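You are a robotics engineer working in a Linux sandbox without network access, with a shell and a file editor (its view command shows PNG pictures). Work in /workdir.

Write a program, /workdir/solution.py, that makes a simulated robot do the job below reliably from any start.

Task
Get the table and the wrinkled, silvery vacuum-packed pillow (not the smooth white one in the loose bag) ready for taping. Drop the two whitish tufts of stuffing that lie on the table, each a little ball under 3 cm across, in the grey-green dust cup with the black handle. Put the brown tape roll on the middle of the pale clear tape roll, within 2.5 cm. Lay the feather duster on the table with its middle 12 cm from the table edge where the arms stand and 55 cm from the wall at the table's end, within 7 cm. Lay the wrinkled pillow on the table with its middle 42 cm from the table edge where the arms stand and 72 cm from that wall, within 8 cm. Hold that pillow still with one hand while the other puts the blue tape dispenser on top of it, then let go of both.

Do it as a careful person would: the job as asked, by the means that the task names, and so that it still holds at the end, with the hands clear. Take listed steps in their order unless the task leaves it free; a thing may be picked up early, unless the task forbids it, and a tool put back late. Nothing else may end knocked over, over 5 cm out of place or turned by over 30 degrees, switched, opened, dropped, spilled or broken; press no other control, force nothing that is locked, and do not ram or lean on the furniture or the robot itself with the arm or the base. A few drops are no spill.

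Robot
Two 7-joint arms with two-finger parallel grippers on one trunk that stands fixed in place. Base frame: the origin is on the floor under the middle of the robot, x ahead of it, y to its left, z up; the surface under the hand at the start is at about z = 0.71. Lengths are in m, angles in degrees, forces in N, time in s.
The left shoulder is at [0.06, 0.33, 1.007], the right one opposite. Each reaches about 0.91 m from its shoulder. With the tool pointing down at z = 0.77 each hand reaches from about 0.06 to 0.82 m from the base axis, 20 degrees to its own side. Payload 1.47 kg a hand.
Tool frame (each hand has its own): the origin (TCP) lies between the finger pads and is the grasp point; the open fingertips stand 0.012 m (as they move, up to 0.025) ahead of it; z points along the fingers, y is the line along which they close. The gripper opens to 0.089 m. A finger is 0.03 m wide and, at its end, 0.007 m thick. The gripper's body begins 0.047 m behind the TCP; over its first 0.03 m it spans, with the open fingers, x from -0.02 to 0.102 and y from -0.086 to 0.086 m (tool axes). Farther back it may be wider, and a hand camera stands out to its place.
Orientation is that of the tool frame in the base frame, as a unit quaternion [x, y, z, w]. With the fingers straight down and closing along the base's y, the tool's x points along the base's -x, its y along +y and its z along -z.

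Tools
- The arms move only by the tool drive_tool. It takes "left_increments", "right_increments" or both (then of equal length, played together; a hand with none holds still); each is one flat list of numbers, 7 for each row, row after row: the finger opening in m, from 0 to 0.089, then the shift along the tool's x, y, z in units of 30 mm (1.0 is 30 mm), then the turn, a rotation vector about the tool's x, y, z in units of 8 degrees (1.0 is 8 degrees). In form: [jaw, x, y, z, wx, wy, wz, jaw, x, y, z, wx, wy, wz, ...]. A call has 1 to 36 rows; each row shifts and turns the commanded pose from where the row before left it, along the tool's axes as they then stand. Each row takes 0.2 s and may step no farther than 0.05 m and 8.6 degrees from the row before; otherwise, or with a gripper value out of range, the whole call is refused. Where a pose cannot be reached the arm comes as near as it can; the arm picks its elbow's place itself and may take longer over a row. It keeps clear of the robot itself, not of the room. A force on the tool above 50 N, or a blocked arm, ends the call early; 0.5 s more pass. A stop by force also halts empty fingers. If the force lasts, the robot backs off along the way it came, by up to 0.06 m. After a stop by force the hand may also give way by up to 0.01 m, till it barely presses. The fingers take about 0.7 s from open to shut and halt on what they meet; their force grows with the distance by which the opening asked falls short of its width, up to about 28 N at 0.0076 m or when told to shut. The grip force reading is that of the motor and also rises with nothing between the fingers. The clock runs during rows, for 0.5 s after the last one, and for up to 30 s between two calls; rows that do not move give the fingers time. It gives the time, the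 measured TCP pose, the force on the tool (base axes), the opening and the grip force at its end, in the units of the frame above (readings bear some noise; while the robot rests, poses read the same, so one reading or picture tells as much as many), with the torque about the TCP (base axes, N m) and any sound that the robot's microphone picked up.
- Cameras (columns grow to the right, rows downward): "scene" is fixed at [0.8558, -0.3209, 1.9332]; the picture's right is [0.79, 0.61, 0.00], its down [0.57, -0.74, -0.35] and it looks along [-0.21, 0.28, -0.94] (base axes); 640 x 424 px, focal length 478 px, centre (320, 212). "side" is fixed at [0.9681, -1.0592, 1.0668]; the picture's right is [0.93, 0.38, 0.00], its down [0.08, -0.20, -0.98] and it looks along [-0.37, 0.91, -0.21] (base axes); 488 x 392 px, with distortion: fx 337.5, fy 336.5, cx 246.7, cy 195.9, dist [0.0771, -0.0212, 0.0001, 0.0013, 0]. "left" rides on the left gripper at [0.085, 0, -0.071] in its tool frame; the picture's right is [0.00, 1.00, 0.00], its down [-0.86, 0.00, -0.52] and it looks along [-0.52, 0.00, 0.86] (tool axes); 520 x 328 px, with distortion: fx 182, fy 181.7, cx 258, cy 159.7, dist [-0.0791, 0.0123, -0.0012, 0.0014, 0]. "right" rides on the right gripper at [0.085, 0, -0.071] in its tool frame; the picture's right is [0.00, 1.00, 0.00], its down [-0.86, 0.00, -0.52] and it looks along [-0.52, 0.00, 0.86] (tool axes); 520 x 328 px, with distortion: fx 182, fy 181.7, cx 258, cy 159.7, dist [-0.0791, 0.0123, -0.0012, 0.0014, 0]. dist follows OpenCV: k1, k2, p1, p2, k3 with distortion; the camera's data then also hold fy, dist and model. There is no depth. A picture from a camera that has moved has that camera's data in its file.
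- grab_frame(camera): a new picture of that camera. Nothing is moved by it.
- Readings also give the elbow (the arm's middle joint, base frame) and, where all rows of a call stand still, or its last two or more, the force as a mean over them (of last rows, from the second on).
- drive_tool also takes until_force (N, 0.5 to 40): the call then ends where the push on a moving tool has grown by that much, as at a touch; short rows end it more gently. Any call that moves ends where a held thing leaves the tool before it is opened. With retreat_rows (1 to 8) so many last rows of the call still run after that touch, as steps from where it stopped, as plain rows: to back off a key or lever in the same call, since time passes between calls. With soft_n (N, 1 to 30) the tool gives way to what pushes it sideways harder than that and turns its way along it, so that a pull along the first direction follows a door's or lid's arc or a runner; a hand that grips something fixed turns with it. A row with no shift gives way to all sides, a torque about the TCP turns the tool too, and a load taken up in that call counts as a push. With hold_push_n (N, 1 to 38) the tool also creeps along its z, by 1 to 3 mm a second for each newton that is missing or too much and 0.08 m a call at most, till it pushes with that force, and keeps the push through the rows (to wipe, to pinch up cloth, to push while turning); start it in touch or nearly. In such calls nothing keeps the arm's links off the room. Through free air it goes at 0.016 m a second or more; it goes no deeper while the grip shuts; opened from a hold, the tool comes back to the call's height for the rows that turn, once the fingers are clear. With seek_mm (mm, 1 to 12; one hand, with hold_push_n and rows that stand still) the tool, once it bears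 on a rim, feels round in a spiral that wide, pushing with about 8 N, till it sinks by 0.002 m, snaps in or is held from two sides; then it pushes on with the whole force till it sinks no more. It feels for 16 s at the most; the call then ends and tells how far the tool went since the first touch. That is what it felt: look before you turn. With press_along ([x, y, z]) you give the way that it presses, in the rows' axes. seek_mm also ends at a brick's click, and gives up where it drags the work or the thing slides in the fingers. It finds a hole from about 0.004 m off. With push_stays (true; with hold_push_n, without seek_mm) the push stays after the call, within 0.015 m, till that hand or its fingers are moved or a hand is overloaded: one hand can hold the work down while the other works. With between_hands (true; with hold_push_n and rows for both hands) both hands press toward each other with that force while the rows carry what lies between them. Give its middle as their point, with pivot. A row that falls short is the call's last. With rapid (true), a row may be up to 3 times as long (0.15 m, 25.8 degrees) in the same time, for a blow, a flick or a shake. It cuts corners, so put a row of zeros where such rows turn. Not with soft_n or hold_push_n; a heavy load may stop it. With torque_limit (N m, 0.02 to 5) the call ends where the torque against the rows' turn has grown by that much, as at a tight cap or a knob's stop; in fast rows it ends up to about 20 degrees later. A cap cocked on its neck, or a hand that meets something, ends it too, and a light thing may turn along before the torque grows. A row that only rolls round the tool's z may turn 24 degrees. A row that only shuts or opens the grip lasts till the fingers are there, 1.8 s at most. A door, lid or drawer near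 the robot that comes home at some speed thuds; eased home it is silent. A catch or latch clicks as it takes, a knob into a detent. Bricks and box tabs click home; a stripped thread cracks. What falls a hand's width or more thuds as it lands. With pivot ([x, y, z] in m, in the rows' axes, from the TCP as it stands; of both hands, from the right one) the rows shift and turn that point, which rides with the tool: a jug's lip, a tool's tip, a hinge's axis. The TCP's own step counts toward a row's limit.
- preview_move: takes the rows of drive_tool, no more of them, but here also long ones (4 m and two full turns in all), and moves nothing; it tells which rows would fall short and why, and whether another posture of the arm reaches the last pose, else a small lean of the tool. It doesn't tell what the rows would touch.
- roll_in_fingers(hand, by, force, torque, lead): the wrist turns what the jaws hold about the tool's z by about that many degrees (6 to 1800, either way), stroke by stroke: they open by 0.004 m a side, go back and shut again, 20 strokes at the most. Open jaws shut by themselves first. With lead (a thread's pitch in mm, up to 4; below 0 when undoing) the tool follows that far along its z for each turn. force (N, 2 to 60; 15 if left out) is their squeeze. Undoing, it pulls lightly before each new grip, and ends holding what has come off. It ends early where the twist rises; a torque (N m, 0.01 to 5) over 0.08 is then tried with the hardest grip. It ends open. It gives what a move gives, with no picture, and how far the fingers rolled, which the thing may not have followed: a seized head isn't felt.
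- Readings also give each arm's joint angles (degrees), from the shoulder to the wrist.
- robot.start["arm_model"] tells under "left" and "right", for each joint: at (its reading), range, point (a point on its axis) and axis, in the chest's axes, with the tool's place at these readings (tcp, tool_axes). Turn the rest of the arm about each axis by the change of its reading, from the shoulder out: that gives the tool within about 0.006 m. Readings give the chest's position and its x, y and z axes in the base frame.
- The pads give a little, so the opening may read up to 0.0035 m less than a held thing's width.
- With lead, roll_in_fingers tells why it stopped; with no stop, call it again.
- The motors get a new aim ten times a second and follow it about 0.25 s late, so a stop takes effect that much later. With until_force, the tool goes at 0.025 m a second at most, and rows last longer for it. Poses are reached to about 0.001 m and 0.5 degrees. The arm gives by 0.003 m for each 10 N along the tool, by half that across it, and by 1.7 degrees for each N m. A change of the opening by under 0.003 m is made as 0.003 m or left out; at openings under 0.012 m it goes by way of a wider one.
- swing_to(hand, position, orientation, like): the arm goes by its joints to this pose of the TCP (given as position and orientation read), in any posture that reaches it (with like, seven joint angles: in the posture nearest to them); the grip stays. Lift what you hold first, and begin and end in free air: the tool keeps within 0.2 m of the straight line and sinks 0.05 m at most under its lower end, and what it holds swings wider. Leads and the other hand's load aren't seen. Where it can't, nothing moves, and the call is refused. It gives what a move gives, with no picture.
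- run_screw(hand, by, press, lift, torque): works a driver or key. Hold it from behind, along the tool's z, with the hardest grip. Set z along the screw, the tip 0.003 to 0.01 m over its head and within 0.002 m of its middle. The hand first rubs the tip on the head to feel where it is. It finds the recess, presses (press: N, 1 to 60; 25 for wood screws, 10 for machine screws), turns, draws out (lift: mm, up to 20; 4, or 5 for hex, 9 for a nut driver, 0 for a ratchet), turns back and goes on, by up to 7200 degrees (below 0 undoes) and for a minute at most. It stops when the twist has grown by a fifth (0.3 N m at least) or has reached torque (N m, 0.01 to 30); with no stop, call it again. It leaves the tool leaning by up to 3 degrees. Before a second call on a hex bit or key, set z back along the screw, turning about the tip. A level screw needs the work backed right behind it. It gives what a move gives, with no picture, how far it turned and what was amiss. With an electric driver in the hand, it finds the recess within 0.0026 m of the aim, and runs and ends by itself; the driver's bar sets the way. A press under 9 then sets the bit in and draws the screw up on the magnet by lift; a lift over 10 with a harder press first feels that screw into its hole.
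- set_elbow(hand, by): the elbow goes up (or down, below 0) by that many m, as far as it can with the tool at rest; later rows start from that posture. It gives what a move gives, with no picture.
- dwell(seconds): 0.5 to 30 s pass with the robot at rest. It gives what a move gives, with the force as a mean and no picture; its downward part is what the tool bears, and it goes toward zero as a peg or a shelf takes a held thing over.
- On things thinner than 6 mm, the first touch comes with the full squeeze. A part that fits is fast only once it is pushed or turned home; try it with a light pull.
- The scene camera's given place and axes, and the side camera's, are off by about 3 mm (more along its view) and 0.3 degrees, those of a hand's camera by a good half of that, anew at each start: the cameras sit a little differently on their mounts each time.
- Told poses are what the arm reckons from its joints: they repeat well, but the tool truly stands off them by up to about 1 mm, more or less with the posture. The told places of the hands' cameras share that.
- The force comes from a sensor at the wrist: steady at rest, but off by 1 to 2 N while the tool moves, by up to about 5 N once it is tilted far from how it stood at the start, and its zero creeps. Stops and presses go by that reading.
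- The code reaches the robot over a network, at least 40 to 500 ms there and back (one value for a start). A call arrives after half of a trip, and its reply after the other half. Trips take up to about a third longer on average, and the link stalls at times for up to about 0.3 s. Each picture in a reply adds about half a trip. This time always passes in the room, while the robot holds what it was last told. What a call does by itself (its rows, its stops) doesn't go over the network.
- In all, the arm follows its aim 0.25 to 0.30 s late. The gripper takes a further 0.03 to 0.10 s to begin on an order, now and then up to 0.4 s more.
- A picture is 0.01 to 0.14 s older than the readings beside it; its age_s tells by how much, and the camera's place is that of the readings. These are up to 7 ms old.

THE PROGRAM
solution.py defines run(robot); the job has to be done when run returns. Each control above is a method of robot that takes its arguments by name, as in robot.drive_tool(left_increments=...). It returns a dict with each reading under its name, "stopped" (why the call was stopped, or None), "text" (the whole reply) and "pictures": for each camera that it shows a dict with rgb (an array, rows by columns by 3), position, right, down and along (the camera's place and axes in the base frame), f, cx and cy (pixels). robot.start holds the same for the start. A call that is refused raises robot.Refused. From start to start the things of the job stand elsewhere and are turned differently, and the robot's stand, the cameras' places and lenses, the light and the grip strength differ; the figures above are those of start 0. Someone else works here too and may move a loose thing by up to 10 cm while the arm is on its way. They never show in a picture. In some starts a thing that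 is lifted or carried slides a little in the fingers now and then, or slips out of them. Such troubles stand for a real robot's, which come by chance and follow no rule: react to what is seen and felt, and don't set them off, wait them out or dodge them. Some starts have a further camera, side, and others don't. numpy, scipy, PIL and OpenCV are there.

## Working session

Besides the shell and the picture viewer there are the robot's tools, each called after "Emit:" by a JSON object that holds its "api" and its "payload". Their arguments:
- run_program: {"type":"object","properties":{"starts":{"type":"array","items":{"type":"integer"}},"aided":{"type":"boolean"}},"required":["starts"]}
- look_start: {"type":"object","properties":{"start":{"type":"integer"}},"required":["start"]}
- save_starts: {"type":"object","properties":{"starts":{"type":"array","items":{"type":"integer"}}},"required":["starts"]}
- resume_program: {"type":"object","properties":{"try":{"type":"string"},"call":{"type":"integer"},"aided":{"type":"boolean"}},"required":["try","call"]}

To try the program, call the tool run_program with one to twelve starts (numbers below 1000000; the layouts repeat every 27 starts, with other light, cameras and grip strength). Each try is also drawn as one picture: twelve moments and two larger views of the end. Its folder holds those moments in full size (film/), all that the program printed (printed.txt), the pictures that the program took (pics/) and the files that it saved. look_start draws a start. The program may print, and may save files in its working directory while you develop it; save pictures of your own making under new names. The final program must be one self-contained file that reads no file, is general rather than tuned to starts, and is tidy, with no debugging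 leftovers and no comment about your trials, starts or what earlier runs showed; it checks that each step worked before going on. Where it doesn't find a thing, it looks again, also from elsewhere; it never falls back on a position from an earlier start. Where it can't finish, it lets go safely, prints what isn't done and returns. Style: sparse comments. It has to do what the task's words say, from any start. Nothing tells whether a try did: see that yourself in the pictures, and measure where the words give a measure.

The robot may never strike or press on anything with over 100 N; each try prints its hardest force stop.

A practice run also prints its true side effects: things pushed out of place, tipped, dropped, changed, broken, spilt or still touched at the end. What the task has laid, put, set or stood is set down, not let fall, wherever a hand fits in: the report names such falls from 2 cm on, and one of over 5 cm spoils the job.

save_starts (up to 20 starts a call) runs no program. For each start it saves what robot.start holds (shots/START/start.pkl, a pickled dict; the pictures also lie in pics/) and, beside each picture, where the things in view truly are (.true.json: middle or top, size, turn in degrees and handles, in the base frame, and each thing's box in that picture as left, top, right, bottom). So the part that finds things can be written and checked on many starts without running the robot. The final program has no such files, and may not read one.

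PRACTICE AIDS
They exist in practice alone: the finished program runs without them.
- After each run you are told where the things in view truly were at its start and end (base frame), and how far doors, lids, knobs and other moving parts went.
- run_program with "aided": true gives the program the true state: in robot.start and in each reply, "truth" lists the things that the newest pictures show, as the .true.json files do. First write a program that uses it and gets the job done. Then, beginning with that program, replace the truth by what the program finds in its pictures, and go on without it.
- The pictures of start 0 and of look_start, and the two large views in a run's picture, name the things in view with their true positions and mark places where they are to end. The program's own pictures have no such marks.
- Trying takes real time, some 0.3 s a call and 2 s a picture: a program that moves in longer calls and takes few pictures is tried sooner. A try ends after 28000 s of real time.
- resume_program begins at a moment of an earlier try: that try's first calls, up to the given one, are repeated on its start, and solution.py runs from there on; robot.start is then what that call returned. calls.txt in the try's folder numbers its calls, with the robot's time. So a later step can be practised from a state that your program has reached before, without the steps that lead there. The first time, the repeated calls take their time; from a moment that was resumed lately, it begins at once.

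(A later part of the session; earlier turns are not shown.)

Emit:
{"api": "run_program", "payload": {"starts": [4,8,9,17], "aided": true}}

```text
start 4: the program ran to its end; ended at 376 s after 241 calls; force stops 0; side effects: none; picture: runs/015_start4/film.png
truly, at the start (base frame, m): stuffing tuft middle [0.279, -0.262, 0.715], turned -18.0 degrees; dust cup middle [0.38, -0.439, 0.771], turned 111.0 degrees; stuffing tuft middle [0.586, -0.429, 0.715], turned -25.0 degrees; packing tape roll middle [0.499, 0.323, 0.734], turned 180.0 degrees; packing tape roll middle [0.29, 0.376, 0.734], turned 147.0 degrees; feather duster middle [0.93, 0.386, 0.727], turned -170.0 degrees; packing table back strip top [0.315, -0.25, 0.71], turned 90.0 degrees; vacuum-packed pillow middle [0.82, -0.059, 0.74]; packing table middle [0.64, -0.207, 0.355], turned 90.0 degrees; tape dispenser middle [0.653, 0.364, 0.74], turned -6.0 degrees; shipping label middle [0.5, 0.14, 0.71], turned -98.0 degrees; tape brake middle [0.612, 0.331, 0.74], turned to -0.0 degrees (shut 0.0, open 2.0); packing tape roll middle [0.651, 0.331, 0.74], turned to 0.0 degrees (shut 0.0, open 360.0)
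truly, at the end (base frame, m): stuffing tuft middle [0.425, -0.466, 0.721], turned -135.0 degrees; dust cup middle [0.38, -0.439, 0.771], turned 111.0 degrees; stuffing tuft middle [0.437, -0.459, 0.721], turned -53.0 degrees; packing tape roll middle [0.289, 0.381, 0.782], turned -165.0 degrees; packing tape roll middle [0.29, 0.376, 0.734], turned 147.0 degrees; feather duster middle [0.299, 0.033, 0.727], turned 72.0 degrees; packing table back strip top [0.315, -0.25, 0.71], turned 90.0 degrees; vacuum-packed pillow middle [0.597, -0.124, 0.74]; packing table middle [0.64, -0.207, 0.355], turned 90.0 degrees; tape dispenser middle [0.598, -0.097, 0.803], turned -161.0 degrees; shipping label middle [0.5, 0.14, 0.71], turned -98.0 degrees
truly, parts that move: tape brake turns from 0 (shut) to 2 (open) degrees: -0 at the start, -0 to -0 on the way, -0 at the end; packing tape roll turns from 0 (shut) to 360 (open) degrees: 0 at the start, 0 to 0 on the way, 0 at the end; packing tape roll turns from 0 (shut) to 360 (open) degrees: 1.8 at the start, 1.8 to 1.8 on the way, 1.8 at the end; packing tape roll turns from 0 (shut) to 360 (open) degrees: 1.8 at the start, 1.8 to 1.8 on the way, 1.8 at the end; packing tape roll turns from 0 (shut) to 360 (open) degrees: 1.9 at the start, 1.9 to 1.9 on the way, 1.9 at the end; packing tape roll turns from 0 (shut) to 360 (open) degrees: 1.8 at the start, 1.8 to 1.8 on the way, 1.8 at the end; packing tape roll turns from 0 (shut) to 360 (open) degrees: 1.9 at the start, 1.9 to 1.9 on the way, 1.9 at the end; packing tape roll turns from 0 (shut) to 360 (open) degrees: 1.9 at the start, 1.9 to 1.9 on the way, 1.9 at the end

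start 8: the program ran to its end; ended at 407 s after 251 calls; force stops 0; side effects: none; picture: runs/015_start8/film.png
truly, at the start (base frame, m): stuffing tuft middle [0.553, -0.302, 0.715], turned 171.0 degrees; dust cup middle [0.381, -0.443, 0.771], turned -60.0 degrees; stuffing tuft middle [0.519, -0.258, 0.715], turned -145.0 degrees; packing tape roll middle [0.519, 0.531, 0.734], turned -133.0 degrees; packing tape roll middle [0.263, 0.422, 0.734], turned -1.0 degrees; feather duster middle [0.93, 0.386, 0.727], turned -170.0 degrees; packing table back strip top [0.315, -0.25, 0.71], turned 90.0 degrees; vacuum-packed pillow middle [0.82, -0.059, 0.74]; packing table middle [0.64, -0.207, 0.355], turned 90.0 degrees; tape dispenser middle [0.468, 0.368, 0.74], turned -49.0 degrees; packing tape roll middle [0.445, 0.345, 0.74], turned to 0.0 degrees (shut 0.0, open 360.0); tape brake middle [0.416, 0.372, 0.74], turned to -0.0 degrees (shut 0.0, open 2.0)
truly, at the end (base frame, m): stuffing tuft middle [0.333, -0.417, 0.719], turned 84.0 degrees; dust cup middle [0.381, -0.443, 0.771], turned -60.0 degrees; stuffing tuft middle [0.314, -0.426, 0.72], turned -150.0 degrees; packing tape roll middle [0.263, 0.424, 0.782], turned -73.0 degrees; packing tape roll middle [0.263, 0.422, 0.734], turned -1.0 degrees; feather duster middle [0.297, 0.034, 0.727], turned 71.0 degrees; packing table back strip top [0.315, -0.25, 0.71], turned 90.0 degrees; vacuum-packed pillow middle [0.602, -0.117, 0.74]; packing table middle [0.64, -0.207, 0.355], turned 90.0 degrees; tape dispenser middle [0.599, -0.096, 0.802], turned -163.0 degrees; shipping label middle [0.5, 0.14, 0.71], turned -98.0 degrees
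truly, parts that move: packing tape roll turns from 0 (shut) to 360 (open) degrees: 0 at the start, 0 to 0 on the way, 0 at the end; tape brake turns from 0 (shut) to 2 (open) degrees: -0 at the start, -0 to -0 on the way, -0 at the end; packing tape roll turns from 0 (shut) to 360 (open) degrees: -2.6 at the start, -2.6 to -2.6 on the way, -2.6 at the end; packing tape roll turns from 0 (shut) to 360 (open) degrees: -2.6 at the start, -2.6 to -2.6 on the way, -2.6 at the end; packing tape roll turns from 0 (shut) to 360 (open) degrees: -2.6 at the start, -2.6 to -2.6 on the way, -2.6 at the end; packing tape roll turns from 0 (shut) to 360 (open) degrees: -2.5 at the start, -2.5 to -2.5 on the way, -2.5 at the end; packing tape roll turns from 0 (shut) to 360 (open) degrees: -2.6 at the start, -2.6 to -2.6 on the way, -2.6 at the end; packing tape roll turns from 0 (shut) to 360 (open) degrees: -2.5 at the start, -2.5 to -2.5 on the way, -2.5 at the end

start 9: the program ran to its end; ended at 376 s after 259 calls; force stops 0; side effects: none; picture: runs/015_start9/film.png
truly, at the start (base frame, m): stuffing tuft middle [0.469, -0.136, 0.715], turned -6.0 degrees; dust cup middle [0.388, -0.463, 0.771], turned 66.0 degrees; stuffing tuft middle [0.569, -0.413, 0.715], turned 65.0 degrees; packing tape roll middle [0.509, 0.414, 0.734], turned -55.0 degrees; packing tape roll middle [0.284, 0.456, 0.734], turned -156.0 degrees; feather duster middle [0.93, 0.436, 0.727], turned -170.0 degrees; packing table back strip top [0.315, -0.2, 0.71], turned 90.0 degrees; vacuum-packed pillow middle [0.82, -0.009, 0.74]; packing table middle [0.64, -0.157, 0.355], turned 90.0 degrees; tape dispenser middle [0.623, 0.22, 0.74], turned 155.0 degrees; shipping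 label middle [0.5, 0.19, 0.71], turned -98.0 degrees; packing tape roll middle [0.635, 0.25, 0.74], turned to 0.0 degrees (shut 0.0, open 360.0); tape brake middle [0.672, 0.238, 0.74], turned to -0.0 degrees (shut 0.0, open 2.0)
truly, at the end (base frame, m): stuffing tuft middle [0.458, -0.459, 0.719], turned 61.0 degrees; dust cup middle [0.388, -0.463, 0.771], turned 66.0 degrees; stuffing tuft middle [0.46, -0.442, 0.718], turned 43.0 degrees; packing tape roll middle [0.279, 0.452, 0.782], turned -49.0 degrees; packing tape roll middle [0.284, 0.456, 0.734], turned -156.0 degrees; feather duster middle [0.303, 0.095, 0.727], turned 89.0 degrees; packing table back strip top [0.315, -0.2, 0.71], turned 90.0 degrees; vacuum-packed pillow middle [0.597, -0.068, 0.74]; packing table middle [0.64, -0.157, 0.355], turned 90.0 degrees; tape dispenser middle [0.608, -0.033, 0.802], turned 176.0 degrees; shipping label middle [0.5, 0.19, 0.71], turned -98.0 degrees
truly, parts that move: packing tape roll turns from 0 (shut) to 360 (open) degrees: 0 at the start, 0 to 0 on the way, 0 at the end; tape brake turns from 0 (shut) to 2 (open) degrees: -0 at the start, -0 to -0 on the way, -0 at the end; packing tape roll turns from 0 (shut) to 360 (open) degrees: -2.5 at the start, -2.5 to -2.5 on the way, -2.5 at the end; packing tape roll turns from 0 (shut) to 360 (open) degrees: -2.5 at the start, -2.5 to -2.5 on the way, -2.5 at the end; packing tape roll turns from 0 (shut) to 360 (open) degrees: -2.6 at the start, -2.6 to -2.6 on the way, -2.6 at the end; packing tape roll turns from 0 (shut) to 360 (open) degrees: -2.6 at the start, -2.6 to -2.6 on the way, -2.6 at the end; packing tape roll turns from 0 (shut) to 360 (open) degrees: -2.7 at the start, -2.7 to -2.7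 on the way, -2.7 at the end; packing tape roll turns from 0 (shut) to 360 (open) degrees: -8.2 at the start, -8.2 to -8.2 on the way, -8.2 at the end

start 17: the program ran to its end; ended at 441 s after 274 calls; force stops 0; side effects: none; picture: runs/015_start17/film.png
truly, at the start (base frame, m): stuffing tuft middle [0.325, -0.101, 0.715], turned 2.0 degrees; dust cup middle [0.391, -0.485, 0.771], turned -86.0 degrees; stuffing tuft middle [0.519, -0.308, 0.715], turned -121.0 degrees; packing tape roll middle [0.484, 0.297, 0.734], turned 66.0 degrees; packing tape roll middle [0.273, 0.414, 0.734], turned 7.0 degrees; feather duster middle [0.93, 0.386, 0.727], turned -170.0 degrees; packing table back strip top [0.315, -0.25, 0.71], turned 90.0 degrees; vacuum-packed pillow middle [0.82, -0.059, 0.74]; packing table middle [0.64, -0.207, 0.355], turned 90.0 degrees; tape dispenser middle [0.257, 0.185, 0.74], turned -180.0 degrees; tape brake middle [0.294, 0.221, 0.74], turned to -0.0 degrees (shut 0.0, open 2.0); packing tape roll middle [0.255, 0.217, 0.74], turned to 0.0 degrees (shut 0.0, open 360.0); shipping label middle [0.5, 0.14, 0.71], turned -98.0 degrees
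truly, at the end (base frame, m): stuffing tuft middle [0.356, -0.435, 0.719], turned -46.0 degrees; dust cup middle [0.391, -0.485, 0.771], turned -86.0 degrees; stuffing tuft middle [0.37, -0.438, 0.718], turned 151.0 degrees; packing tape roll middle [0.271, 0.413, 0.782], turned 68.0 degrees; packing tape roll middle [0.273, 0.414, 0.734], turned 7.0 degrees; feather duster middle [0.299, 0.043, 0.727], turned 60.0 degrees; packing table back strip top [0.315, -0.25, 0.71], turned 90.0 degrees; vacuum-packed pillow middle [0.596, -0.122, 0.74]; packing table middle [0.64, -0.207, 0.355], turned 90.0 degrees; tape dispenser middle [0.599, -0.087, 0.803], turned -167.0 degrees; shipping label middle [0.5, 0.14, 0.71], turned -98.0 degrees
truly, parts that move: tape brake turns from 0 (shut) to 2 (open) degrees: -0 at the start, -0 to -0 on the way, -0 at the end; packing tape roll turns from 0 (shut) to 360 (open) degrees: 0 at the start, 0 to 0 on the way, 0 at the end; packing tape roll turns from 0 (shut) to 360 (open) degrees: -0.3 at the start, -0.3 to -0.3 on the way, -0.3 at the end; packing tape roll turns from 0 (shut) to 360 (open) degrees: -0.3 at the start, -0.3 to -0.3 on the way, -0.3 at the end; packing tape roll turns from 0 (shut) to 360 (open) degrees: 0.3 at the start, 0.3 to 0.3 on the way, 0.3 at the end; packing tape roll turns from 0 (shut) to 360 (open) degrees: 0.3 at the start, 0.3 to 0.3 on the way, 0.3 at the end; packing tape roll turns from 0 (shut) to 360 (open) degrees: 0.3 at the start, 0.3 to 0.3 on the way, 0.3 at the end; packing tape roll turns from 0 (shut) to 360 (open) degrees: 0.3 at the start, 0.3 to 0.3 on the way, 0.3 at the end
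```

```bash
cd /workdir; mkdir -p keep; cat src/*.py > keep/v1.py
cat > dev/dig.sh <<'EOF'
#!/bin/sh
# anomalies in the logs of a run number
for d in /workdir/runs/$1*; do echo "== $(basename $d) $(tail -1 $d/log.txt | cut -c1-30)"; grep -E "STOP|REFUSED|! |recover|sweep|let_go|SOUND|-> False$|Traceback|Error|press .*False|(spot_tuft|observe . [a-z]).*-> None" $d/log.txt | cut -c1-${2:-150}; done
EOF
chmod +x dev/dig.sh; dev/dig.sh 015; grep -h "press R\|locate_pillow\|locate tape" runs/015_start8/log.txt | cut -c1-120
```

```text
== 015_start17  441.4 #274 cpu 17
   9.2 #4 > sweep 
  64.1 #50 sweep  -> .
 430.0 #268 > recover None
== 015_start4  376.3 #241 cpu 17
  10.3 #5 > sweep 
  61.4 #52 sweep  -> .
 366.5 #235 > recover None
== 015_start8  406.6 #251 cpu 18
   9.2 #4 > sweep 
  62.9 #50 sweep  -> .
 120.9 #78    SOUND ['heard: thud']
 145.2 #90  observe L pale roll -> None held <brown 0.234,0.416 y0 b0.113 s1.00 e2>
 397.2 #246 > recover None
== 015_start9  376.4 #259 cpu 18
   9.1 #5 > sweep 
  58.7 #52 sweep  -> .
 270.2 #186   STOP drive_tool stopped in row 2 (right hand): the held thing left the tool; the commanded pose is now the measured one
 368.4 #255 > recover None
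 240.7 #147   press R 5.300 -> True z0.7798 F5.5 w0.0804
 259.2 #158  locate_pillow  -> <pillow 0.609,-0.120 y101 b0.000 s0.11 e8>
 278.7 #169   press R 5.600 -> True z0.7842 F6.2 w0.0296
 297.6 #178  press R 4.600 -> True z0.7830 F5.5 w0.0013
 330.5 #196 locate tape dispenser -> <dispenser 0.600,-0.093 y-161 b0.058 s0.77 e3>
 385.3 #239 locate_pillow  -> <pillow 0.607,-0.119 y102 b0.000 s0.11 e5>
 397.2 #246 locate tape dispenser -> <dispenser 0.599,-0.092 y-161 b0.058 s0.81 e4>
```

View /workdir/runs/015_start17/film.png

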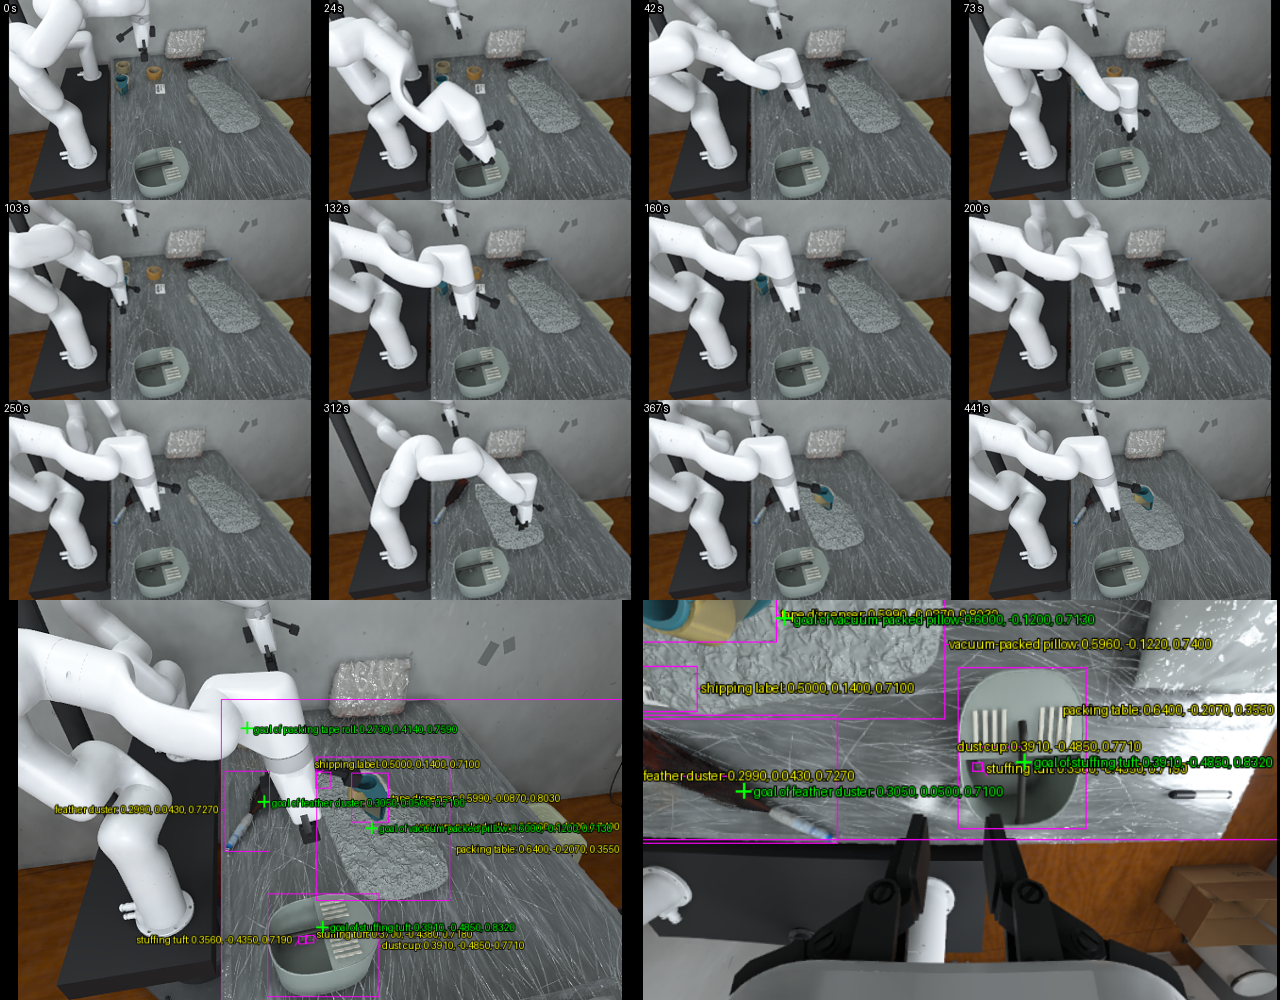

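Emit:
{"api": "run_program", "payload": {"starts": [40,41,46,47,48,49,50,53]}}

```text
start 40: the program ran to its end; ended at 688 s after 496 calls; force stops 3, the hardest at 58 N; side effects: dust cup tipped; dust cup was pushed out of place; picture: runs/016_start40/film.png
truly, at the start (base frame, m): stuffing tuft middle [0.499, -0.337, 0.715], turned 129.0 degrees; dust cup middle [0.322, -0.282, 0.771], turned 90.0 degrees; stuffing tuft middle [0.46, -0.382, 0.715], turned 54.0 degrees; packing tape roll middle [0.481, 0.496, 0.734], turned 106.0 degrees; packing tape roll middle [0.42, 0.351, 0.734], turned 10.0 degrees; feather duster middle [0.93, 0.386, 0.727], turned -170.0 degrees; packing table back strip top [0.315, -0.25, 0.71], turned 90.0 degrees; vacuum-packed pillow middle [0.82, -0.059, 0.74]; packing table middle [0.64, -0.207, 0.355], turned 90.0 degrees; tape dispenser middle [0.624, 0.292, 0.74], turned -145.0 degrees; shipping label middle [0.5, 0.14, 0.71], turned -98.0 degrees; packing tape roll middle [0.604, 0.317, 0.74], turned to 0.0 degrees (shut 0.0, open 360.0); tape brake middle [0.633, 0.343, 0.74], turned to -0.0 degrees (shut 0.0, open 2.0)
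truly, at the end (base frame, m): stuffing tuft middle [0.499, -0.337, 0.715], turned 129.0 degrees; dust cup middle [0.313, -0.324, 0.789], turned -125.0 degrees; stuffing tuft middle [0.482, -0.475, 0.716], turned -151.0 degrees; packing tape roll middle [0.421, 0.351, 0.782], turned 103.0 degrees; packing tape roll middle [0.42, 0.351, 0.734], turned 10.0 degrees; feather duster middle [0.305, 0.048, 0.727], turned 92.0 degrees; packing table back strip top [0.315, -0.25, 0.71], turned 90.0 degrees; vacuum-packed pillow middle [0.625, -0.12, 0.74]; packing table middle [0.64, -0.207, 0.355], turned 90.0 degrees; tape dispenser middle [0.623, -0.092, 0.802], turned -174.0 degrees; shipping label middle [0.5, 0.14, 0.71], turned -98.0 degrees
truly, parts that move: packing tape roll turns from 0 (shut) to 360 (open) degrees: 0 at the start, 0 to 0 on the way, 0 at the end; tape brake turns from 0 (shut) to 2 (open) degrees: -0 at the start, -0 to -0 on the way, -0 at the end; packing tape roll turns from 0 (shut) to 360 (open) degrees: 0.1 at the start, 0.1 to 0.1 on the way, 0.1 at the end; packing tape roll turns from 0 (shut) to 360 (open) degrees: 0.1 at the start, 0.1 to 0.1 on the way, 0.1 at the end; packing tape roll turns from 0 (shut) to 360 (open) degrees: 0.1 at the start, 0.1 to 0.1 on the way, 0.1 at the end; packing tape roll turns from 0 (shut) to 360 (open) degrees: 0.1 at the start, 0.1 to 0.1 on the way, 0.1 at the end; packing tape roll turns from 0 (shut) to 360 (open) degrees: 0.1 at the start, 0.1 to 0.1 on the way, 0.1 at the end; packing tape roll turns from 0 (shut) to 360 (open) degrees: 0.1 at the start, 0.1 to 0.1 on the way, 0.1 at the end
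Trouble: the fingers do not get into the dust cup
Trouble: the right arm does not get there: stopped in row 3 (right hand): the force on the tool passed its limit at 58 N (the readings are from after the stop); the commanded pose is now the measured one
Trouble: the dust cup's opening is out of reach
Trouble: the dust cup's opening is out of reach
Trouble: the dust cup's opening is out of reach
Trouble: the dust cup's opening is out of reach
Not done: both tufts in the dust cup

start 41: the program ran to its end; ended at 540 s after 331 calls; force stops 0; side effects: none; picture: runs/016_start41/film.png
truly, at the start (base frame, m): stuffing tuft middle [0.403, -0.047, 0.715], turned 96.0 degrees; dust cup middle [0.412, -0.313, 0.771], turned -6.0 degrees; stuffing tuft middle [0.539, -0.299, 0.715], turned 73.0 degrees; packing tape roll middle [0.455, 0.532, 0.734], turned 102.0 degrees; packing tape roll middle [0.268, 0.504, 0.734], turned -84.0 degrees; feather duster middle [0.93, 0.486, 0.727], turned -170.0 degrees; packing table back strip top [0.315, -0.15, 0.71], turned 90.0 degrees; vacuum-packed pillow middle [0.82, 0.041, 0.74]; packing table middle [0.64, -0.107, 0.355], turned 90.0 degrees; tape dispenser middle [0.564, 0.387, 0.74], turned -75.0 degrees; tape brake middle [0.519, 0.414, 0.74], turned to -0.0 degrees (shut 0.0, open 2.0); packing tape roll middle [0.533, 0.377, 0.74], turned to 0.0 degrees (shut 0.0, open 360.0); shipping label middle [0.5, 0.24, 0.71], turned -98.0 degrees
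truly, at the end (base frame, m): stuffing tuft middle [0.38, -0.332, 0.721], turned 126.0 degrees; dust cup middle [0.349, -0.287, 0.771], turned -6.0 degrees; stuffing tuft middle [0.383, -0.349, 0.718], turned -75.0 degrees; packing tape roll middle [0.267, 0.506, 0.782], turned 103.0 degrees; packing tape roll middle [0.268, 0.504, 0.734], turned -84.0 degrees; feather duster middle [0.306, 0.146, 0.727], turned 92.0 degrees; packing table back strip top [0.315, -0.15, 0.71], turned 90.0 degrees; vacuum-packed pillow middle [0.601, -0.021, 0.74]; packing table middle [0.64, -0.107, 0.355], turned 90.0 degrees; tape dispenser middle [0.601, 0.01, 0.803], turned -163.0 degrees; shipping label middle [0.5, 0.24, 0.71], turned -98.0 degrees; packing tape roll middle [0.59, 0.04, 0.803], turned to -0.5 degrees (shut 0.0, open 360.0); tape brake middle [0.626, 0.056, 0.803], turned to -0.0 degrees (shut 0.0, open 2.0)
truly, parts that move: tape brake turns from 0 (shut) to 2 (open) degrees: -0 at the start, -0 to -0 on the way, -0 at the end; packing tape roll turns from 0 (shut) to 360 (open) degrees: 0 at the start, 0 to 0 on the way, 0 at the end; packing tape roll turns from 0 (shut) to 360 (open) degrees: -0.6 at the start, -0.6 to -0.6 on the way, -0.6 at the end; packing tape roll turns from 0 (shut) to 360 (open) degrees: -0.6 at the start, -0.6 to -0.6 on the way, -0.6 at the end; packing tape roll turns from 0 (shut) to 360 (open) degrees: -0.5 at the start, -0.5 to -0.5 on the way, -0.5 at the end; packing tape roll turns from 0 (shut) to 360 (open) degrees: -0.5 at the start, -0.5 to -0.5 on the way, -0.5 at the end; packing tape roll turns from 0 (shut) to 360 (open) degrees: -0.5 at the start, -0.5 to -0.5 on the way, -0.5 at the end; packing tape roll turns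 from 0 (shut) to 360 (open) degrees: -0.5 at the start, -0.5 to -0.5 on the way, -0.5 at the end

start 46: the program ran to its end; ended at 504 s after 311 calls; force stops 0; side effects: none; picture: runs/016_start46/film.png
truly, at the start (base frame, m): stuffing tuft middle [0.386, -0.181, 0.715], turned 66.0 degrees; dust cup middle [0.379, -0.439, 0.771], turned -92.0 degrees; stuffing tuft middle [0.429, -0.311, 0.715], turned 19.0 degrees; packing tape roll middle [0.54, 0.42, 0.734], turned 156.0 degrees; packing tape roll middle [0.364, 0.411, 0.734], turned -160.0 degrees; feather duster middle [0.93, 0.386, 0.727], turned -170.0 degrees; packing table back strip top [0.315, -0.25, 0.71], turned 90.0 degrees; vacuum-packed pillow middle [0.82, -0.059, 0.74]; packing table middle [0.64, -0.207, 0.355], turned 90.0 degrees; tape dispenser middle [0.358, 0.168, 0.74], turned 147.0 degrees; packing tape roll middle [0.374, 0.196, 0.74], turned to 0.0 degrees (shut 0.0, open 360.0); tape brake middle [0.409, 0.178, 0.74], turned to -0.0 degrees (shut 0.0, open 2.0)
truly, at the end (base frame, m): stuffing tuft middle [0.327, -0.393, 0.719], turned -136.0 degrees; dust cup middle [0.379, -0.439, 0.771], turned -92.0 degrees; stuffing tuft middle [0.373, -0.396, 0.719], turned 80.0 degrees; packing tape roll middle [0.358, 0.417, 0.782], turned 151.0 degrees; packing tape roll middle [0.364, 0.411, 0.734], turned -160.0 degrees; feather duster middle [0.305, 0.044, 0.727], turned 92.0 degrees; packing table back strip top [0.315, -0.25, 0.71], turned 90.0 degrees; vacuum-packed pillow middle [0.599, -0.123, 0.74]; packing table middle [0.64, -0.207, 0.355], turned 90.0 degrees; tape dispenser middle [0.603, -0.096, 0.802], turned 158.0 degrees; shipping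 label middle [0.5, 0.14, 0.71], turned -98.0 degrees
truly, parts that move: packing tape roll turns from 0 (shut) to 360 (open) degrees: 0 at the start, 0 to 0 on the way, 0 at the end; tape brake turns from 0 (shut) to 2 (open) degrees: -0 at the start, -0 to -0 on the way, -0 at the end; packing tape roll turns from 0 (shut) to 360 (open) degrees: -1.6 at the start, -1.6 to -1.6 on the way, -1.6 at the end; packing tape roll turns from 0 (shut) to 360 (open) degrees: -1.6 at the start, -1.6 to -1.6 on the way, -1.6 at the end; packing tape roll turns from 0 (shut) to 360 (open) degrees: -1.6 at the start, -1.6 to -1.6 on the way, -1.6 at the end; packing tape roll turns from 0 (shut) to 360 (open) degrees: -1.6 at the start, -1.6 to -1.6 on the way, -1.6 at the end; packing tape roll turns from 0 (shut) to 360 (open) degrees: -1.6 at the start, -1.6 to -1.6 on the way, -1.6 at the end; packing tape roll turns from 0 (shut) to 360 (open) degrees: -1.6 at the start, -1.6 to -1.5 on the way, -1.5 at the end

start 47: the program ran to its end; ended at 436 s after 267 calls; force stops 0; side effects: none; picture: runs/016_start47/film.png
truly, at the start (base frame, m): stuffing tuft middle [0.486, -0.041, 0.715], turned 165.0 degrees; dust cup middle [0.27, -0.561, 0.771], turned -87.0 degrees; stuffing tuft middle [0.62, -0.202, 0.715], turned -110.0 degrees; packing tape roll middle [0.505, 0.552, 0.734], turned -120.0 degrees; packing tape roll middle [0.334, 0.509, 0.734], turned -19.0 degrees; feather duster middle [0.93, 0.486, 0.727], turned -170.0 degrees; packing table back strip top [0.315, -0.15, 0.71], turned 90.0 degrees; vacuum-packed pillow middle [0.82, 0.041, 0.74]; packing table middle [0.64, -0.107, 0.355], turned 90.0 degrees; tape dispenser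 middle [0.373, 0.306, 0.74], turned -88.0 degrees; packing tape roll middle [0.341, 0.303, 0.74], turned to 0.0 degrees (shut 0.0, open 360.0); tape brake middle [0.335, 0.342, 0.74], turned to -0.0 degrees (shut 0.0, open 2.0)
truly, at the end (base frame, m): dust cup middle [0.27, -0.561, 0.771], turned -87.0 degrees; packing tape roll middle [0.334, 0.509, 0.782], turned -121.0 degrees; packing tape roll middle [0.334, 0.509, 0.734], turned -19.0 degrees; feather duster middle [0.303, 0.144, 0.727], turned 92.0 degrees; packing table back strip top [0.315, -0.15, 0.71], turned 90.0 degrees; vacuum-packed pillow middle [0.591, -0.018, 0.74]; packing table middle [0.64, -0.107, 0.355], turned 90.0 degrees; tape dispenser middle [0.593, 0.012, 0.802], turned -148.0 degrees; shipping label middle [0.5, 0.24, 0.71], turned -98.0 degrees; tape brake middle [0.605, 0.063, 0.804], turned to -0.0 degrees (shut 0.0, open 2.0); packing tape roll middle [0.574, 0.039, 0.802], turned to 0.6 degrees (shut 0.0, open 360.0)
truly, parts that move: packing tape roll turns from 0 (shut) to 360 (open) degrees: 0 at the start, 0 to 0 on the way, 0 at the end; tape brake turns from 0 (shut) to 2 (open) degrees: -0 at the start, -0 to -0 on the way, -0 at the end; packing tape roll turns from 0 (shut) to 360 (open) degrees: 0.1 at the start, 0.1 to 0.1 on the way, 0.1 at the end; packing tape roll turns from 0 (shut) to 360 (open) degrees: 0.2 at the start, 0.2 to 0.2 on the way, 0.2 at the end; packing tape roll turns from 0 (shut) to 360 (open) degrees: 0.3 at the start, 0.3 to 0.3 on the way, 0.3 at the end; packing tape roll turns from 0 (shut) to 360 (open) degrees: 0.3 at the start, 0.3 to 0.3 on the way, 0.3 at the end; packing tape roll turns from 0 (shut) to 360 (open) degrees: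 0.3 at the start, 0.3 to 0.4 on the way, 0.4 at the end; packing tape roll turns from 0 (shut) to 360 (open) degrees: 0.3 at the start, 0.3 to 0.3 on the way, 0.3 at the end

start 48: the program ran to its end; ended at 484 s after 281 calls; force stops 0; side effects: pressed on wall right with the arm or base; picture: runs/016_start48/film.png
truly, at the start (base frame, m): stuffing tuft middle [0.465, -0.03, 0.715], turned -122.0 degrees; dust cup middle [0.379, -0.33, 0.771], turned -40.0 degrees; stuffing tuft middle [0.483, -0.094, 0.715], turned 131.0 degrees; packing tape roll middle [0.602, 0.433, 0.734], turned 34.0 degrees; packing tape roll middle [0.283, 0.486, 0.734], turned 94.0 degrees; feather duster middle [0.93, 0.436, 0.727], turned -170.0 degrees; packing table back strip top [0.315, -0.2, 0.71], turned 90.0 degrees; vacuum-packed pillow middle [0.82, -0.009, 0.74]; packing table middle [0.64, -0.157, 0.355], turned 90.0 degrees; tape dispenser middle [0.346, 0.319, 0.74], turned 9.0 degrees; packing tape roll middle [0.353, 0.287, 0.74], turned to 0.0 degrees (shut 0.0, open 360.0); tape brake middle [0.315, 0.277, 0.74], turned to -0.0 degrees (shut 0.0, open 2.0); shipping label middle [0.5, 0.19, 0.71], turned -98.0 degrees
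truly, at the end (base frame, m): stuffing tuft middle [0.396, -0.359, 0.719], turned -134.0 degrees; dust cup middle [0.379, -0.33, 0.771], turned -40.0 degrees; stuffing tuft middle [0.344, -0.402, 0.719], turned 52.0 degrees; packing tape roll middle [0.28, 0.49, 0.782], turned 31.0 degrees; packing tape roll middle [0.283, 0.486, 0.734], turned 94.0 degrees; feather duster middle [0.294, 0.081, 0.727], turned 112.0 degrees; packing table back strip top [0.315, -0.2, 0.71], turned 90.0 degrees; vacuum-packed pillow middle [0.608, -0.065, 0.74]; packing table middle [0.64, -0.157, 0.355], turned 90.0 degrees; tape dispenser middle [0.606, -0.04, 0.803], turned 54.0 degrees; shipping label middle [0.5, 0.19, 0.71], turned -98.0 degrees; tape brake middle [0.614, -0.092, 0.8], turned to -0.0 degrees (shut 0.0, open 2.0)
truly, parts that move: packing tape roll turns from 0 (shut) to 360 (open) degrees: 0 at the start, 0 to 0 on the way, 0 at the end; tape brake turns from 0 (shut) to 2 (open) degrees: -0 at the start, -0 to -0 on the way, -0 at the end; packing tape roll turns from 0 (shut) to 360 (open) degrees: 0.1 at the start, 0.1 to 0.1 on the way, 0.1 at the end; packing tape roll turns from 0 (shut) to 360 (open) degrees: 0.1 at the start, 0.1 to 0.1 on the way, 0.1 at the end; packing tape roll turns from 0 (shut) to 360 (open) degrees: 0.1 at the start, 0.1 to 0.1 on the way, 0.1 at the end; packing tape roll turns from 0 (shut) to 360 (open) degrees: -0 at the start, -0 to -0 on the way, -0 at the end; packing tape roll turns from 0 (shut) to 360 (open) degrees: -0 at the start, -0 to -0 on the way, -0 at the end; packing tape roll turns from 0 (shut) to 360 (open) degrees: -0 at the start, -0 to -0 on the way, -0 at the end
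Trouble: the left arm does not get there: stopped in row 3 (left hand): the arm was blocked (forearm on something outside); the commanded pose is now the measured one

start 49: the program ran to its end; ended at 411 s after 234 calls; force stops 0; side effects: none; picture: runs/016_start49/film.png
truly, at the start (base frame, m): stuffing tuft middle [0.421, -0.166, 0.715], turned 157.0 degrees; dust cup middle [0.39, -0.406, 0.771], turned -174.0 degrees; stuffing tuft middle [0.345, -0.148, 0.715], turned -162.0 degrees; packing tape roll middle [0.454, 0.49, 0.734], turned 91.0 degrees; packing tape roll middle [0.303, 0.549, 0.734], turned 47.0 degrees; feather duster middle [0.93, 0.486, 0.727], turned -170.0 degrees; packing table back strip top [0.315, -0.15, 0.71], turned 90.0 degrees; vacuum-packed pillow middle [0.82, 0.041, 0.74]; packing table middle [0.64, -0.107, 0.355], turned 90.0 degrees; tape dispenser middle [0.299, 0.32, 0.74], turned 131.0 degrees; tape brake middle [0.351, 0.317, 0.74], turned to -0.0 degrees (shut 0.0, open 2.0); packing tape roll middle [0.322, 0.343, 0.74], turned to 0.0 degrees (shut 0.0, open 360.0); shipping label middle [0.5, 0.24, 0.71], turned -98.0 degrees
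truly, at the end (base frame, m): stuffing tuft middle [0.436, -0.342, 0.719], turned 150.0 degrees; dust cup middle [0.39, -0.406, 0.771], turned -174.0 degrees; stuffing tuft middle [0.417, -0.364, 0.719], turned -90.0 degrees; packing tape roll middle [0.303, 0.55, 0.782], turned 90.0 degrees; packing tape roll middle [0.303, 0.549, 0.734], turned 47.0 degrees; feather duster middle [0.333, 0.163, 0.727], turned -119.0 degrees; packing table back strip top [0.315, -0.15, 0.71], turned 90.0 degrees; vacuum-packed pillow middle [0.601, -0.018, 0.74]; packing table middle [0.64, -0.107, 0.355], turned 90.0 degrees; tape dispenser middle [0.601, 0.02, 0.803], turned 132.0 degrees; shipping label middle [0.5, 0.24, 0.71], turned -98.0 degrees; packing tape roll middle [0.624, 0.043, 0.802], turned to -0.6 degrees (shut 0.0, open 360.0)
truly, parts that move: tape brake turns from 0 (shut) to 2 (open) degrees: -0 at the start, -0 to -0 on the way, -0 at the end; packing tape roll turns from 0 (shut) to 360 (open) degrees: 0 at the start, 0 to 0 on the way, 0 at the end; packing tape roll turns from 0 (shut) to 360 (open) degrees: -0 at the start, -0 to -0 on the way, -0 at the end; packing tape roll turns from 0 (shut) to 360 (open) degrees: -0 at the start, -0 to -0 on the way, -0 at the end; packing tape roll turns from 0 (shut) to 360 (open) degrees: -0.4 at the start, -0.4 to -0.4 on the way, -0.4 at the end; packing tape roll turns from 0 (shut) to 360 (open) degrees: -0.4 at the start, -0.4 to -0.4 on the way, -0.4 at the end; packing tape roll turns from 0 (shut) to 360 (open) degrees: -0.4 at the start, -0.4 to -0.4 on the way, -0.4 at the end; packing tape roll turns from 0 (shut) to 360 (open) degrees: -0.6 at the start, -0.6 to -0.6 on the way, -0.6 at the end

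start 50: the program ran to its end; ended at 456 s after 270 calls; force stops 0; side effects: none; picture: runs/016_start50/film.png
truly, at the start (base frame, m): stuffing tuft middle [0.28, -0.167, 0.715], turned 59.0 degrees; dust cup middle [0.427, -0.352, 0.771], turned 75.0 degrees; stuffing tuft middle [0.681, -0.497, 0.715], turned -20.0 degrees; packing tape roll middle [0.617, 0.458, 0.734], turned 34.0 degrees; packing tape roll middle [0.287, 0.433, 0.734], turned 58.0 degrees; feather duster middle [0.93, 0.436, 0.727], turned -170.0 degrees; packing table back strip top [0.315, -0.2, 0.71], turned 90.0 degrees; vacuum-packed pillow middle [0.82, -0.009, 0.74]; packing table middle [0.64, -0.157, 0.355], turned 90.0 degrees; tape dispenser middle [0.372, 0.262, 0.74], turned 110.0 degrees; tape brake middle [0.419, 0.24, 0.74], turned to -0.0 degrees (shut 0.0, open 2.0); packing tape roll middle [0.402, 0.275, 0.74], turned to 0.0 degrees (shut 0.0, open 360.0); shipping label middle [0.5, 0.19, 0.71], turned -98.0 degrees
truly, at the end (base frame, m): stuffing tuft middle [0.457, -0.303, 0.719], turned 10.0 degrees; dust cup middle [0.427, -0.352, 0.771], turned 75.0 degrees; stuffing tuft middle [0.498, -0.322, 0.719], turned 117.0 degrees; packing tape roll middle [0.286, 0.433, 0.782], turned 32.0 degrees; packing tape roll middle [0.287, 0.433, 0.734], turned 58.0 degrees; feather duster middle [0.305, 0.097, 0.727], turned 92.0 degrees; packing table back strip top [0.315, -0.2, 0.71], turned 90.0 degrees; vacuum-packed pillow middle [0.626, -0.046, 0.74]; packing table middle [0.64, -0.157, 0.355], turned 90.0 degrees; tape dispenser middle [0.622, -0.021, 0.802], turned 114.0 degrees; shipping label middle [0.5, 0.19, 0.71], turned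 -98.0 degrees
truly, parts that move: tape brake turns from 0 (shut) to 2 (open) degrees: -0 at the start, -0 to -0 on the way, -0 at the end; packing tape roll turns from 0 (shut) to 360 (open) degrees: 0 at the start, 0 to 0 on the way, 0 at the end; packing tape roll turns from 0 (shut) to 360 (open) degrees: 0.3 at the start, 0.3 to 0.3 on the way, 0.3 at the end; packing tape roll turns from 0 (shut) to 360 (open) degrees: 0.3 at the start, 0.3 to 0.3 on the way, 0.3 at the end; packing tape roll turns from 0 (shut) to 360 (open) degrees: 0.2 at the start, 0.2 to 0.2 on the way, 0.2 at the end; packing tape roll turns from 0 (shut) to 360 (open) degrees: 0.2 at the start, 0.2 to 0.2 on the way, 0.2 at the end; packing tape roll turns from 0 (shut) to 360 (open) degrees: 0.2 at the start, 0.2 to 0.2 on the way, 0.2 at the end; packing tape roll turns from 0 (shut) to 360 (open) degrees: 0.2 at the start, 0.2 to 0.3 on the way, 0.3 at the end

start 53: the program ran to its end; ended at 513 s after 289 calls; force stops 1, the hardest at 50 N; side effects: none; picture: runs/016_start53/film.png
truly, at the start (base frame, m): stuffing tuft middle [0.669, -0.359, 0.715], turned -126.0 degrees; dust cup middle [0.361, -0.414, 0.771], turned -145.0 degrees; stuffing tuft middle [0.461, -0.238, 0.715], turned -83.0 degrees; packing tape roll middle [0.597, 0.359, 0.734], turned 6.0 degrees; packing tape roll middle [0.337, 0.444, 0.734], turned 106.0 degrees; feather duster middle [0.93, 0.386, 0.727], turned -170.0 degrees; packing table back strip top [0.315, -0.25, 0.71], turned 90.0 degrees; vacuum-packed pillow middle [0.82, -0.059, 0.74]; packing table middle [0.64, -0.207, 0.355], turned 90.0 degrees; tape dispenser middle [0.381, 0.121, 0.74], turned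 124.0 degrees; packing tape roll middle [0.407, 0.141, 0.74], turned to 0.0 degrees (shut 0.0, open 360.0); tape brake middle [0.433, 0.111, 0.74], turned to -0.0 degrees (shut 0.0, open 2.0)
truly, at the end (base frame, m): stuffing tuft middle [0.346, -0.358, 0.719], turned -121.0 degrees; dust cup middle [0.361, -0.414, 0.771], turned -144.0 degrees; stuffing tuft middle [0.355, -0.378, 0.72], turned 147.0 degrees; packing tape roll middle [0.338, 0.445, 0.782], turned 2.0 degrees; packing tape roll middle [0.337, 0.444, 0.734], turned 106.0 degrees; feather duster middle [0.305, 0.048, 0.727], turned 92.0 degrees; packing table back strip top [0.315, -0.25, 0.71], turned 90.0 degrees; vacuum-packed pillow middle [0.603, -0.112, 0.74]; packing table middle [0.64, -0.207, 0.355], turned 90.0 degrees; tape dispenser middle [0.601, -0.094, 0.802], turned 137.0 degrees; shipping label middle [0.5, 0.14, 0.71], turned -98.0 degrees
truly, parts that move: packing tape roll turns from 0 (shut) to 360 (open) degrees: 0 at the start, 0 to 0 on the way, 0 at the end; tape brake turns from 0 (shut) to 2 (open) degrees: -0 at the start, -0 to -0 on the way, -0 at the end; packing tape roll turns from 0 (shut) to 360 (open) degrees: -0.9 at the start, -0.9 to -0.9 on the way, -0.9 at the end; packing tape roll turns from 0 (shut) to 360 (open) degrees: -0.9 at the start, -0.9 to -0.9 on the way, -0.9 at the end; packing tape roll turns from 0 (shut) to 360 (open) degrees: -1 at the start, -1 to -1 on the way, -1 at the end; packing tape roll turns from 0 (shut) to 360 (open) degrees: -1 at the start, -1 to -1 on the way, -1 at the end; packing tape roll turns from 0 (shut) to 360 (open) degrees: -1 at the start, -1.1 to -1 on the way, -1.1 at the end; packing tape roll turns from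 0 (shut) to 360 (open) degrees: -1.1 at the start, -1.1 to -1.1 on the way, -1.1 at the end
```

```bash
cd /workdir; dev/dig.sh 016 140 | grep -v "sweep\|recover None\|start40" | sed -n '/start41/,$p'; echo; sed -n 3,45p runs/016_start40/log.txt | cut -c1-210
```

```text
== 016_start41  539.5 #331 cpu 19
  88.8 #56   observe R dust cup -> None held <tuft 0.446,-0.377 y-40 b0.167 s1.00>
 125.6 #77   spot_tuft R [0.357 -0.459] -> None
 125.6 #77  pick_tuft  -> False
 125.6 #77  pick_tuft  -> False
 125.6 #77  pick_tuft  -> False
 137.1 #83   spot_tuft R [0.474 0.242] -> None
 137.1 #83  pick_tuft  -> False
 163.9 #99   ! take R <tuft 0.199,-0.461 y0 b0.000 s0.81> [0.199 -0.461 0.739 -0.000 -10]: Missed the fingers did not close on the tuft
 176.7 #107   ! take R <tuft 0.200,-0.452 y0 b0.000 s0.56> [0.200 -0.452 0.739 -0.000 -10]: Missed the fingers did not close on the tuft
 188.7 #115   ! take R <tuft 0.218,-0.461 y0 b0.000 s0.73> [0.218 -0.461 0.739 -15 -10]: Missed the fingers did not close on the tuft
 190.9 #117   spot_tuft R [0.218 -0.461] -> None
 190.9 #117  pick_tuft  -> False
== 016_start46  504.2 #311 cpu 19
  65.1 #49  pick_tuft  -> False
 105.2 #67   spot_tuft R [0.798 -0.477] -> None
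 105.2 #67  pick_tuft  -> False
 114.9 #73  pick_tuft  -> False
 127.1 #78   spot_tuft R [0.475 0.143] -> None
 127.1 #78  pick_tuft  -> False
 132.8 #82   spot_tuft R [0.208 -0.109] -> None
 132.8 #82  pick_tuft  -> False
 190.2 #128  pick_tuft  -> False
== 016_start47  435.6 #267 cpu 16
  63.3 #49  pick_tuft  -> False
== 016_start48  483.4 #281 cpu 17
 234.5 #130   REFUSED swing_to it found no way there; nothing moved
 237.8 #133  REFUSED swing_to it found no way there; nothing moved
 237.8 #135  STOP drive_tool stopped in row 3 (left hand): the arm was blocked (forearm on something outside); the commanded pose is now the
 240.6 #136 ! locate feather duster: Failed the left arm does not get there: stopped in row 3 (left hand): the arm was blocked (forearm on s
 240.6 #136 > recover the left arm does not get there: stopped in row 3 (left hand): the arm was blocked (forearm on something outside); the
 242.9 #139  STOP drive_tool stopped in row 2 (left hand): the arm was blocked; the commanded pose is now the measured one
 247.1 #142  STOP drive_tool stopped in row 2 (left hand): the arm was blocked (forearm on something outside); the commanded pose is now the
 251.2 #145  STOP drive_tool stopped in row 2 (left hand): the arm was blocked (forearm on something outside); the commanded pose is now the
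 254.1 #146  STOP drive_tool stopped in row 1 (left hand): the arm was blocked (forearm on something outside); the commanded pose is now the
== 016_start49  410.9 #234 cpu 17
 114.4 #69   spot_tuft R [0.510 -0.549] -> None
 114.4 #69  pick_tuft  -> False
 114.4 #69  pick_tuft  -> False
== 016_start50  455.6 #270 cpu 17
 115.2 #74  pick_tuft  -> False
== 016_start53  512.9 #289 cpu 17
  90.6 #56     STOP drive_tool stopped in row 4 (right hand): the force on the tool passed its limit at 50 N (the readings are from after th
 110.8 #65  pick_tuft  -> False

   9.6 #5 > sweep 
  60.4 #52 sweep  -> .
  60.4 #52 survey <cup 0.323,-0.283 y91 b0.000 s0.70> <brown 0.484,0.498 y0 b0.000 s0.95> <dispenser 0.627,0.294 y-143 b0.000 s0.75> <pale 0.423,0.353 y0 b0.000 s0.85> <duster 0.931,0.379 y10 b0.000 s0.87> <pil
  60.4 #52 tufts (<tuft 0.458,-0.384 y0 b0.000 s0.75> <tuft 0.461,-0.679 y0 b0.000 s0.49> <tuft 0.501,-0.342 y0 b0.000 s0.42> <tuft 0.475,0.140 y0 b0.000 s0.34> <tuft 0.199,0.024 y0 b0.000 s0.25>)
  60.4 #52 > drop_tufts 
  60.4 #52  > pick_tuft R <tuft 0.458,-0.384 y0 b0.000 s0.75>
  67.5 #54   spot_tuft R [0.458 -0.384] -> <tuft 0.460,-0.386 y0 b0.000 s1.04>
  69.7 #55   > take R <tuft 0.460,-0.386 y0 b0.000 s1.04> [0.460 -0.386 0.736 -30 0.000]
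  80.0 #63    lower R 0.736 4 -> False z0.7365 F0.1 w0.0496
  81.8 #64    set_jaw R 0.000 -> 0.008 z0.7365 F0.1 w0.0076
  83.0 #65  pick_tuft  -> True
  83.0 #65  > drop_tuft R
  89.0 #67   observe R dust cup -> <cup 0.260,-0.192 y-97 b0.000 s0.60> held <tuft 0.370,-0.243 y121 b0.169 s1.00>
  93.3 #71   observe R dust cup -> <cup 0.279,-0.203 y58 b0.000 s0.52> held <tuft 0.219,-0.148 y113 b0.169 s1.00>
  97.3 #74   observe R dust cup -> <cup 0.382,-0.285 y-89 b0.000 s0.60> held <tuft 0.340,-0.195 y88 b0.169 s1.00>
 101.3 #78   observe R dust cup -> None held <tuft 0.335,-0.247 y121 b0.169 s1.00>
 115.2 #91    > sweep 
 177.4 #142    sweep  -> .
 177.4 #142   locate dust cup -> <cup 1.018,-0.389 y92 b0.000 s0.50>
 177.4 #142  ! drop_tuft R: Failed the fingers do not get into the dust cup
 177.4 #142 ! drop_tufts : Failed the fingers do not get into the dust cup
 177.4 #142 > recover the fingers do not get into the dust cup
 180.8 #144  > set_aside R
 182.1 #146   STOP drive_tool stopped in row 8 (right hand): the force on the tool passed its limit at 57 N (the readings are from after the stop); the commanded pose is now the me
 185.2 #147  ! set_aside R: Failed the right arm does not get there: stopped in row 8 (right hand): the force on the tool passed its limit at 57 N (the readings are from after the stop); the commanded pose is n
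 186.1 #148  > set_aside R
 186.1 #149   STOP drive_tool stopped in row 4 (right hand): the force on the tool passed its limit at 58 N (the readings are from after the stop); the commanded pose is now the me
 188.9 #150  ! set_aside R: Failed the right arm does not get there: stopped in row 4 (right hand): the force on the tool passed its limit at 58 N (the readings are from after the stop); the commanded pose is n
 189.7 #151  > let_go R
 199.9 #159   lower R 0.726 2.500 -> True z0.9021 F0.3 w0.0051
 199.9 #160    SOUND ['heard: thud']
 201.7 #160   set_jaw R 0.050 -> 0.050 z0.9021 F0.2 w0.0503
 204.9 #163 > drop_tufts 
 204.9 #163  > pick_tuft R <tuft 0.379,-0.401 y30 b0.000 s0.00>
 208.7 #166   STOP swing_to stopped (right hand): the held thing left the tool; the commanded pose is now the measured one
 212.7 #169   STOP drive_tool stopped in row 3 (right hand): the force on the tool passed its limit at 58 N (the readings are from after the stop); the commanded pose is now the me
 214.9 #170  ! pick_tuft R <tuft 0.379,-0.401 y30 b0.000 s0.00>: Failed the right arm does not get there: stopped in row 3 (right hand): the force on the tool passed its limit at 58 N (the readings are from aft
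 214.9 #170 ! drop_tufts : Failed the right arm does not get there: stopped in row 3 (right hand): the force on the tool passed its limit at 58 N (the readings are from after the stop); the commanded pose is no
 214.9 #170 > recover the right arm does not get there: stopped in row 3 (right hand): the force on the tool passed its limit at 58 N (the readings are from after the stop); the commanded pose is now the measur
 218.4 #173 > drop_tufts 
 218.4 #173  > pick_tuft R <tuft 0.461,-0.679 y0 b0.000 s0.49>
 218.4 #173  pick_tuft  -> False
 218.4 #173  > pick_tuft R <tuft 0.501,-0.342 y0 b0.000 s0.42>
```

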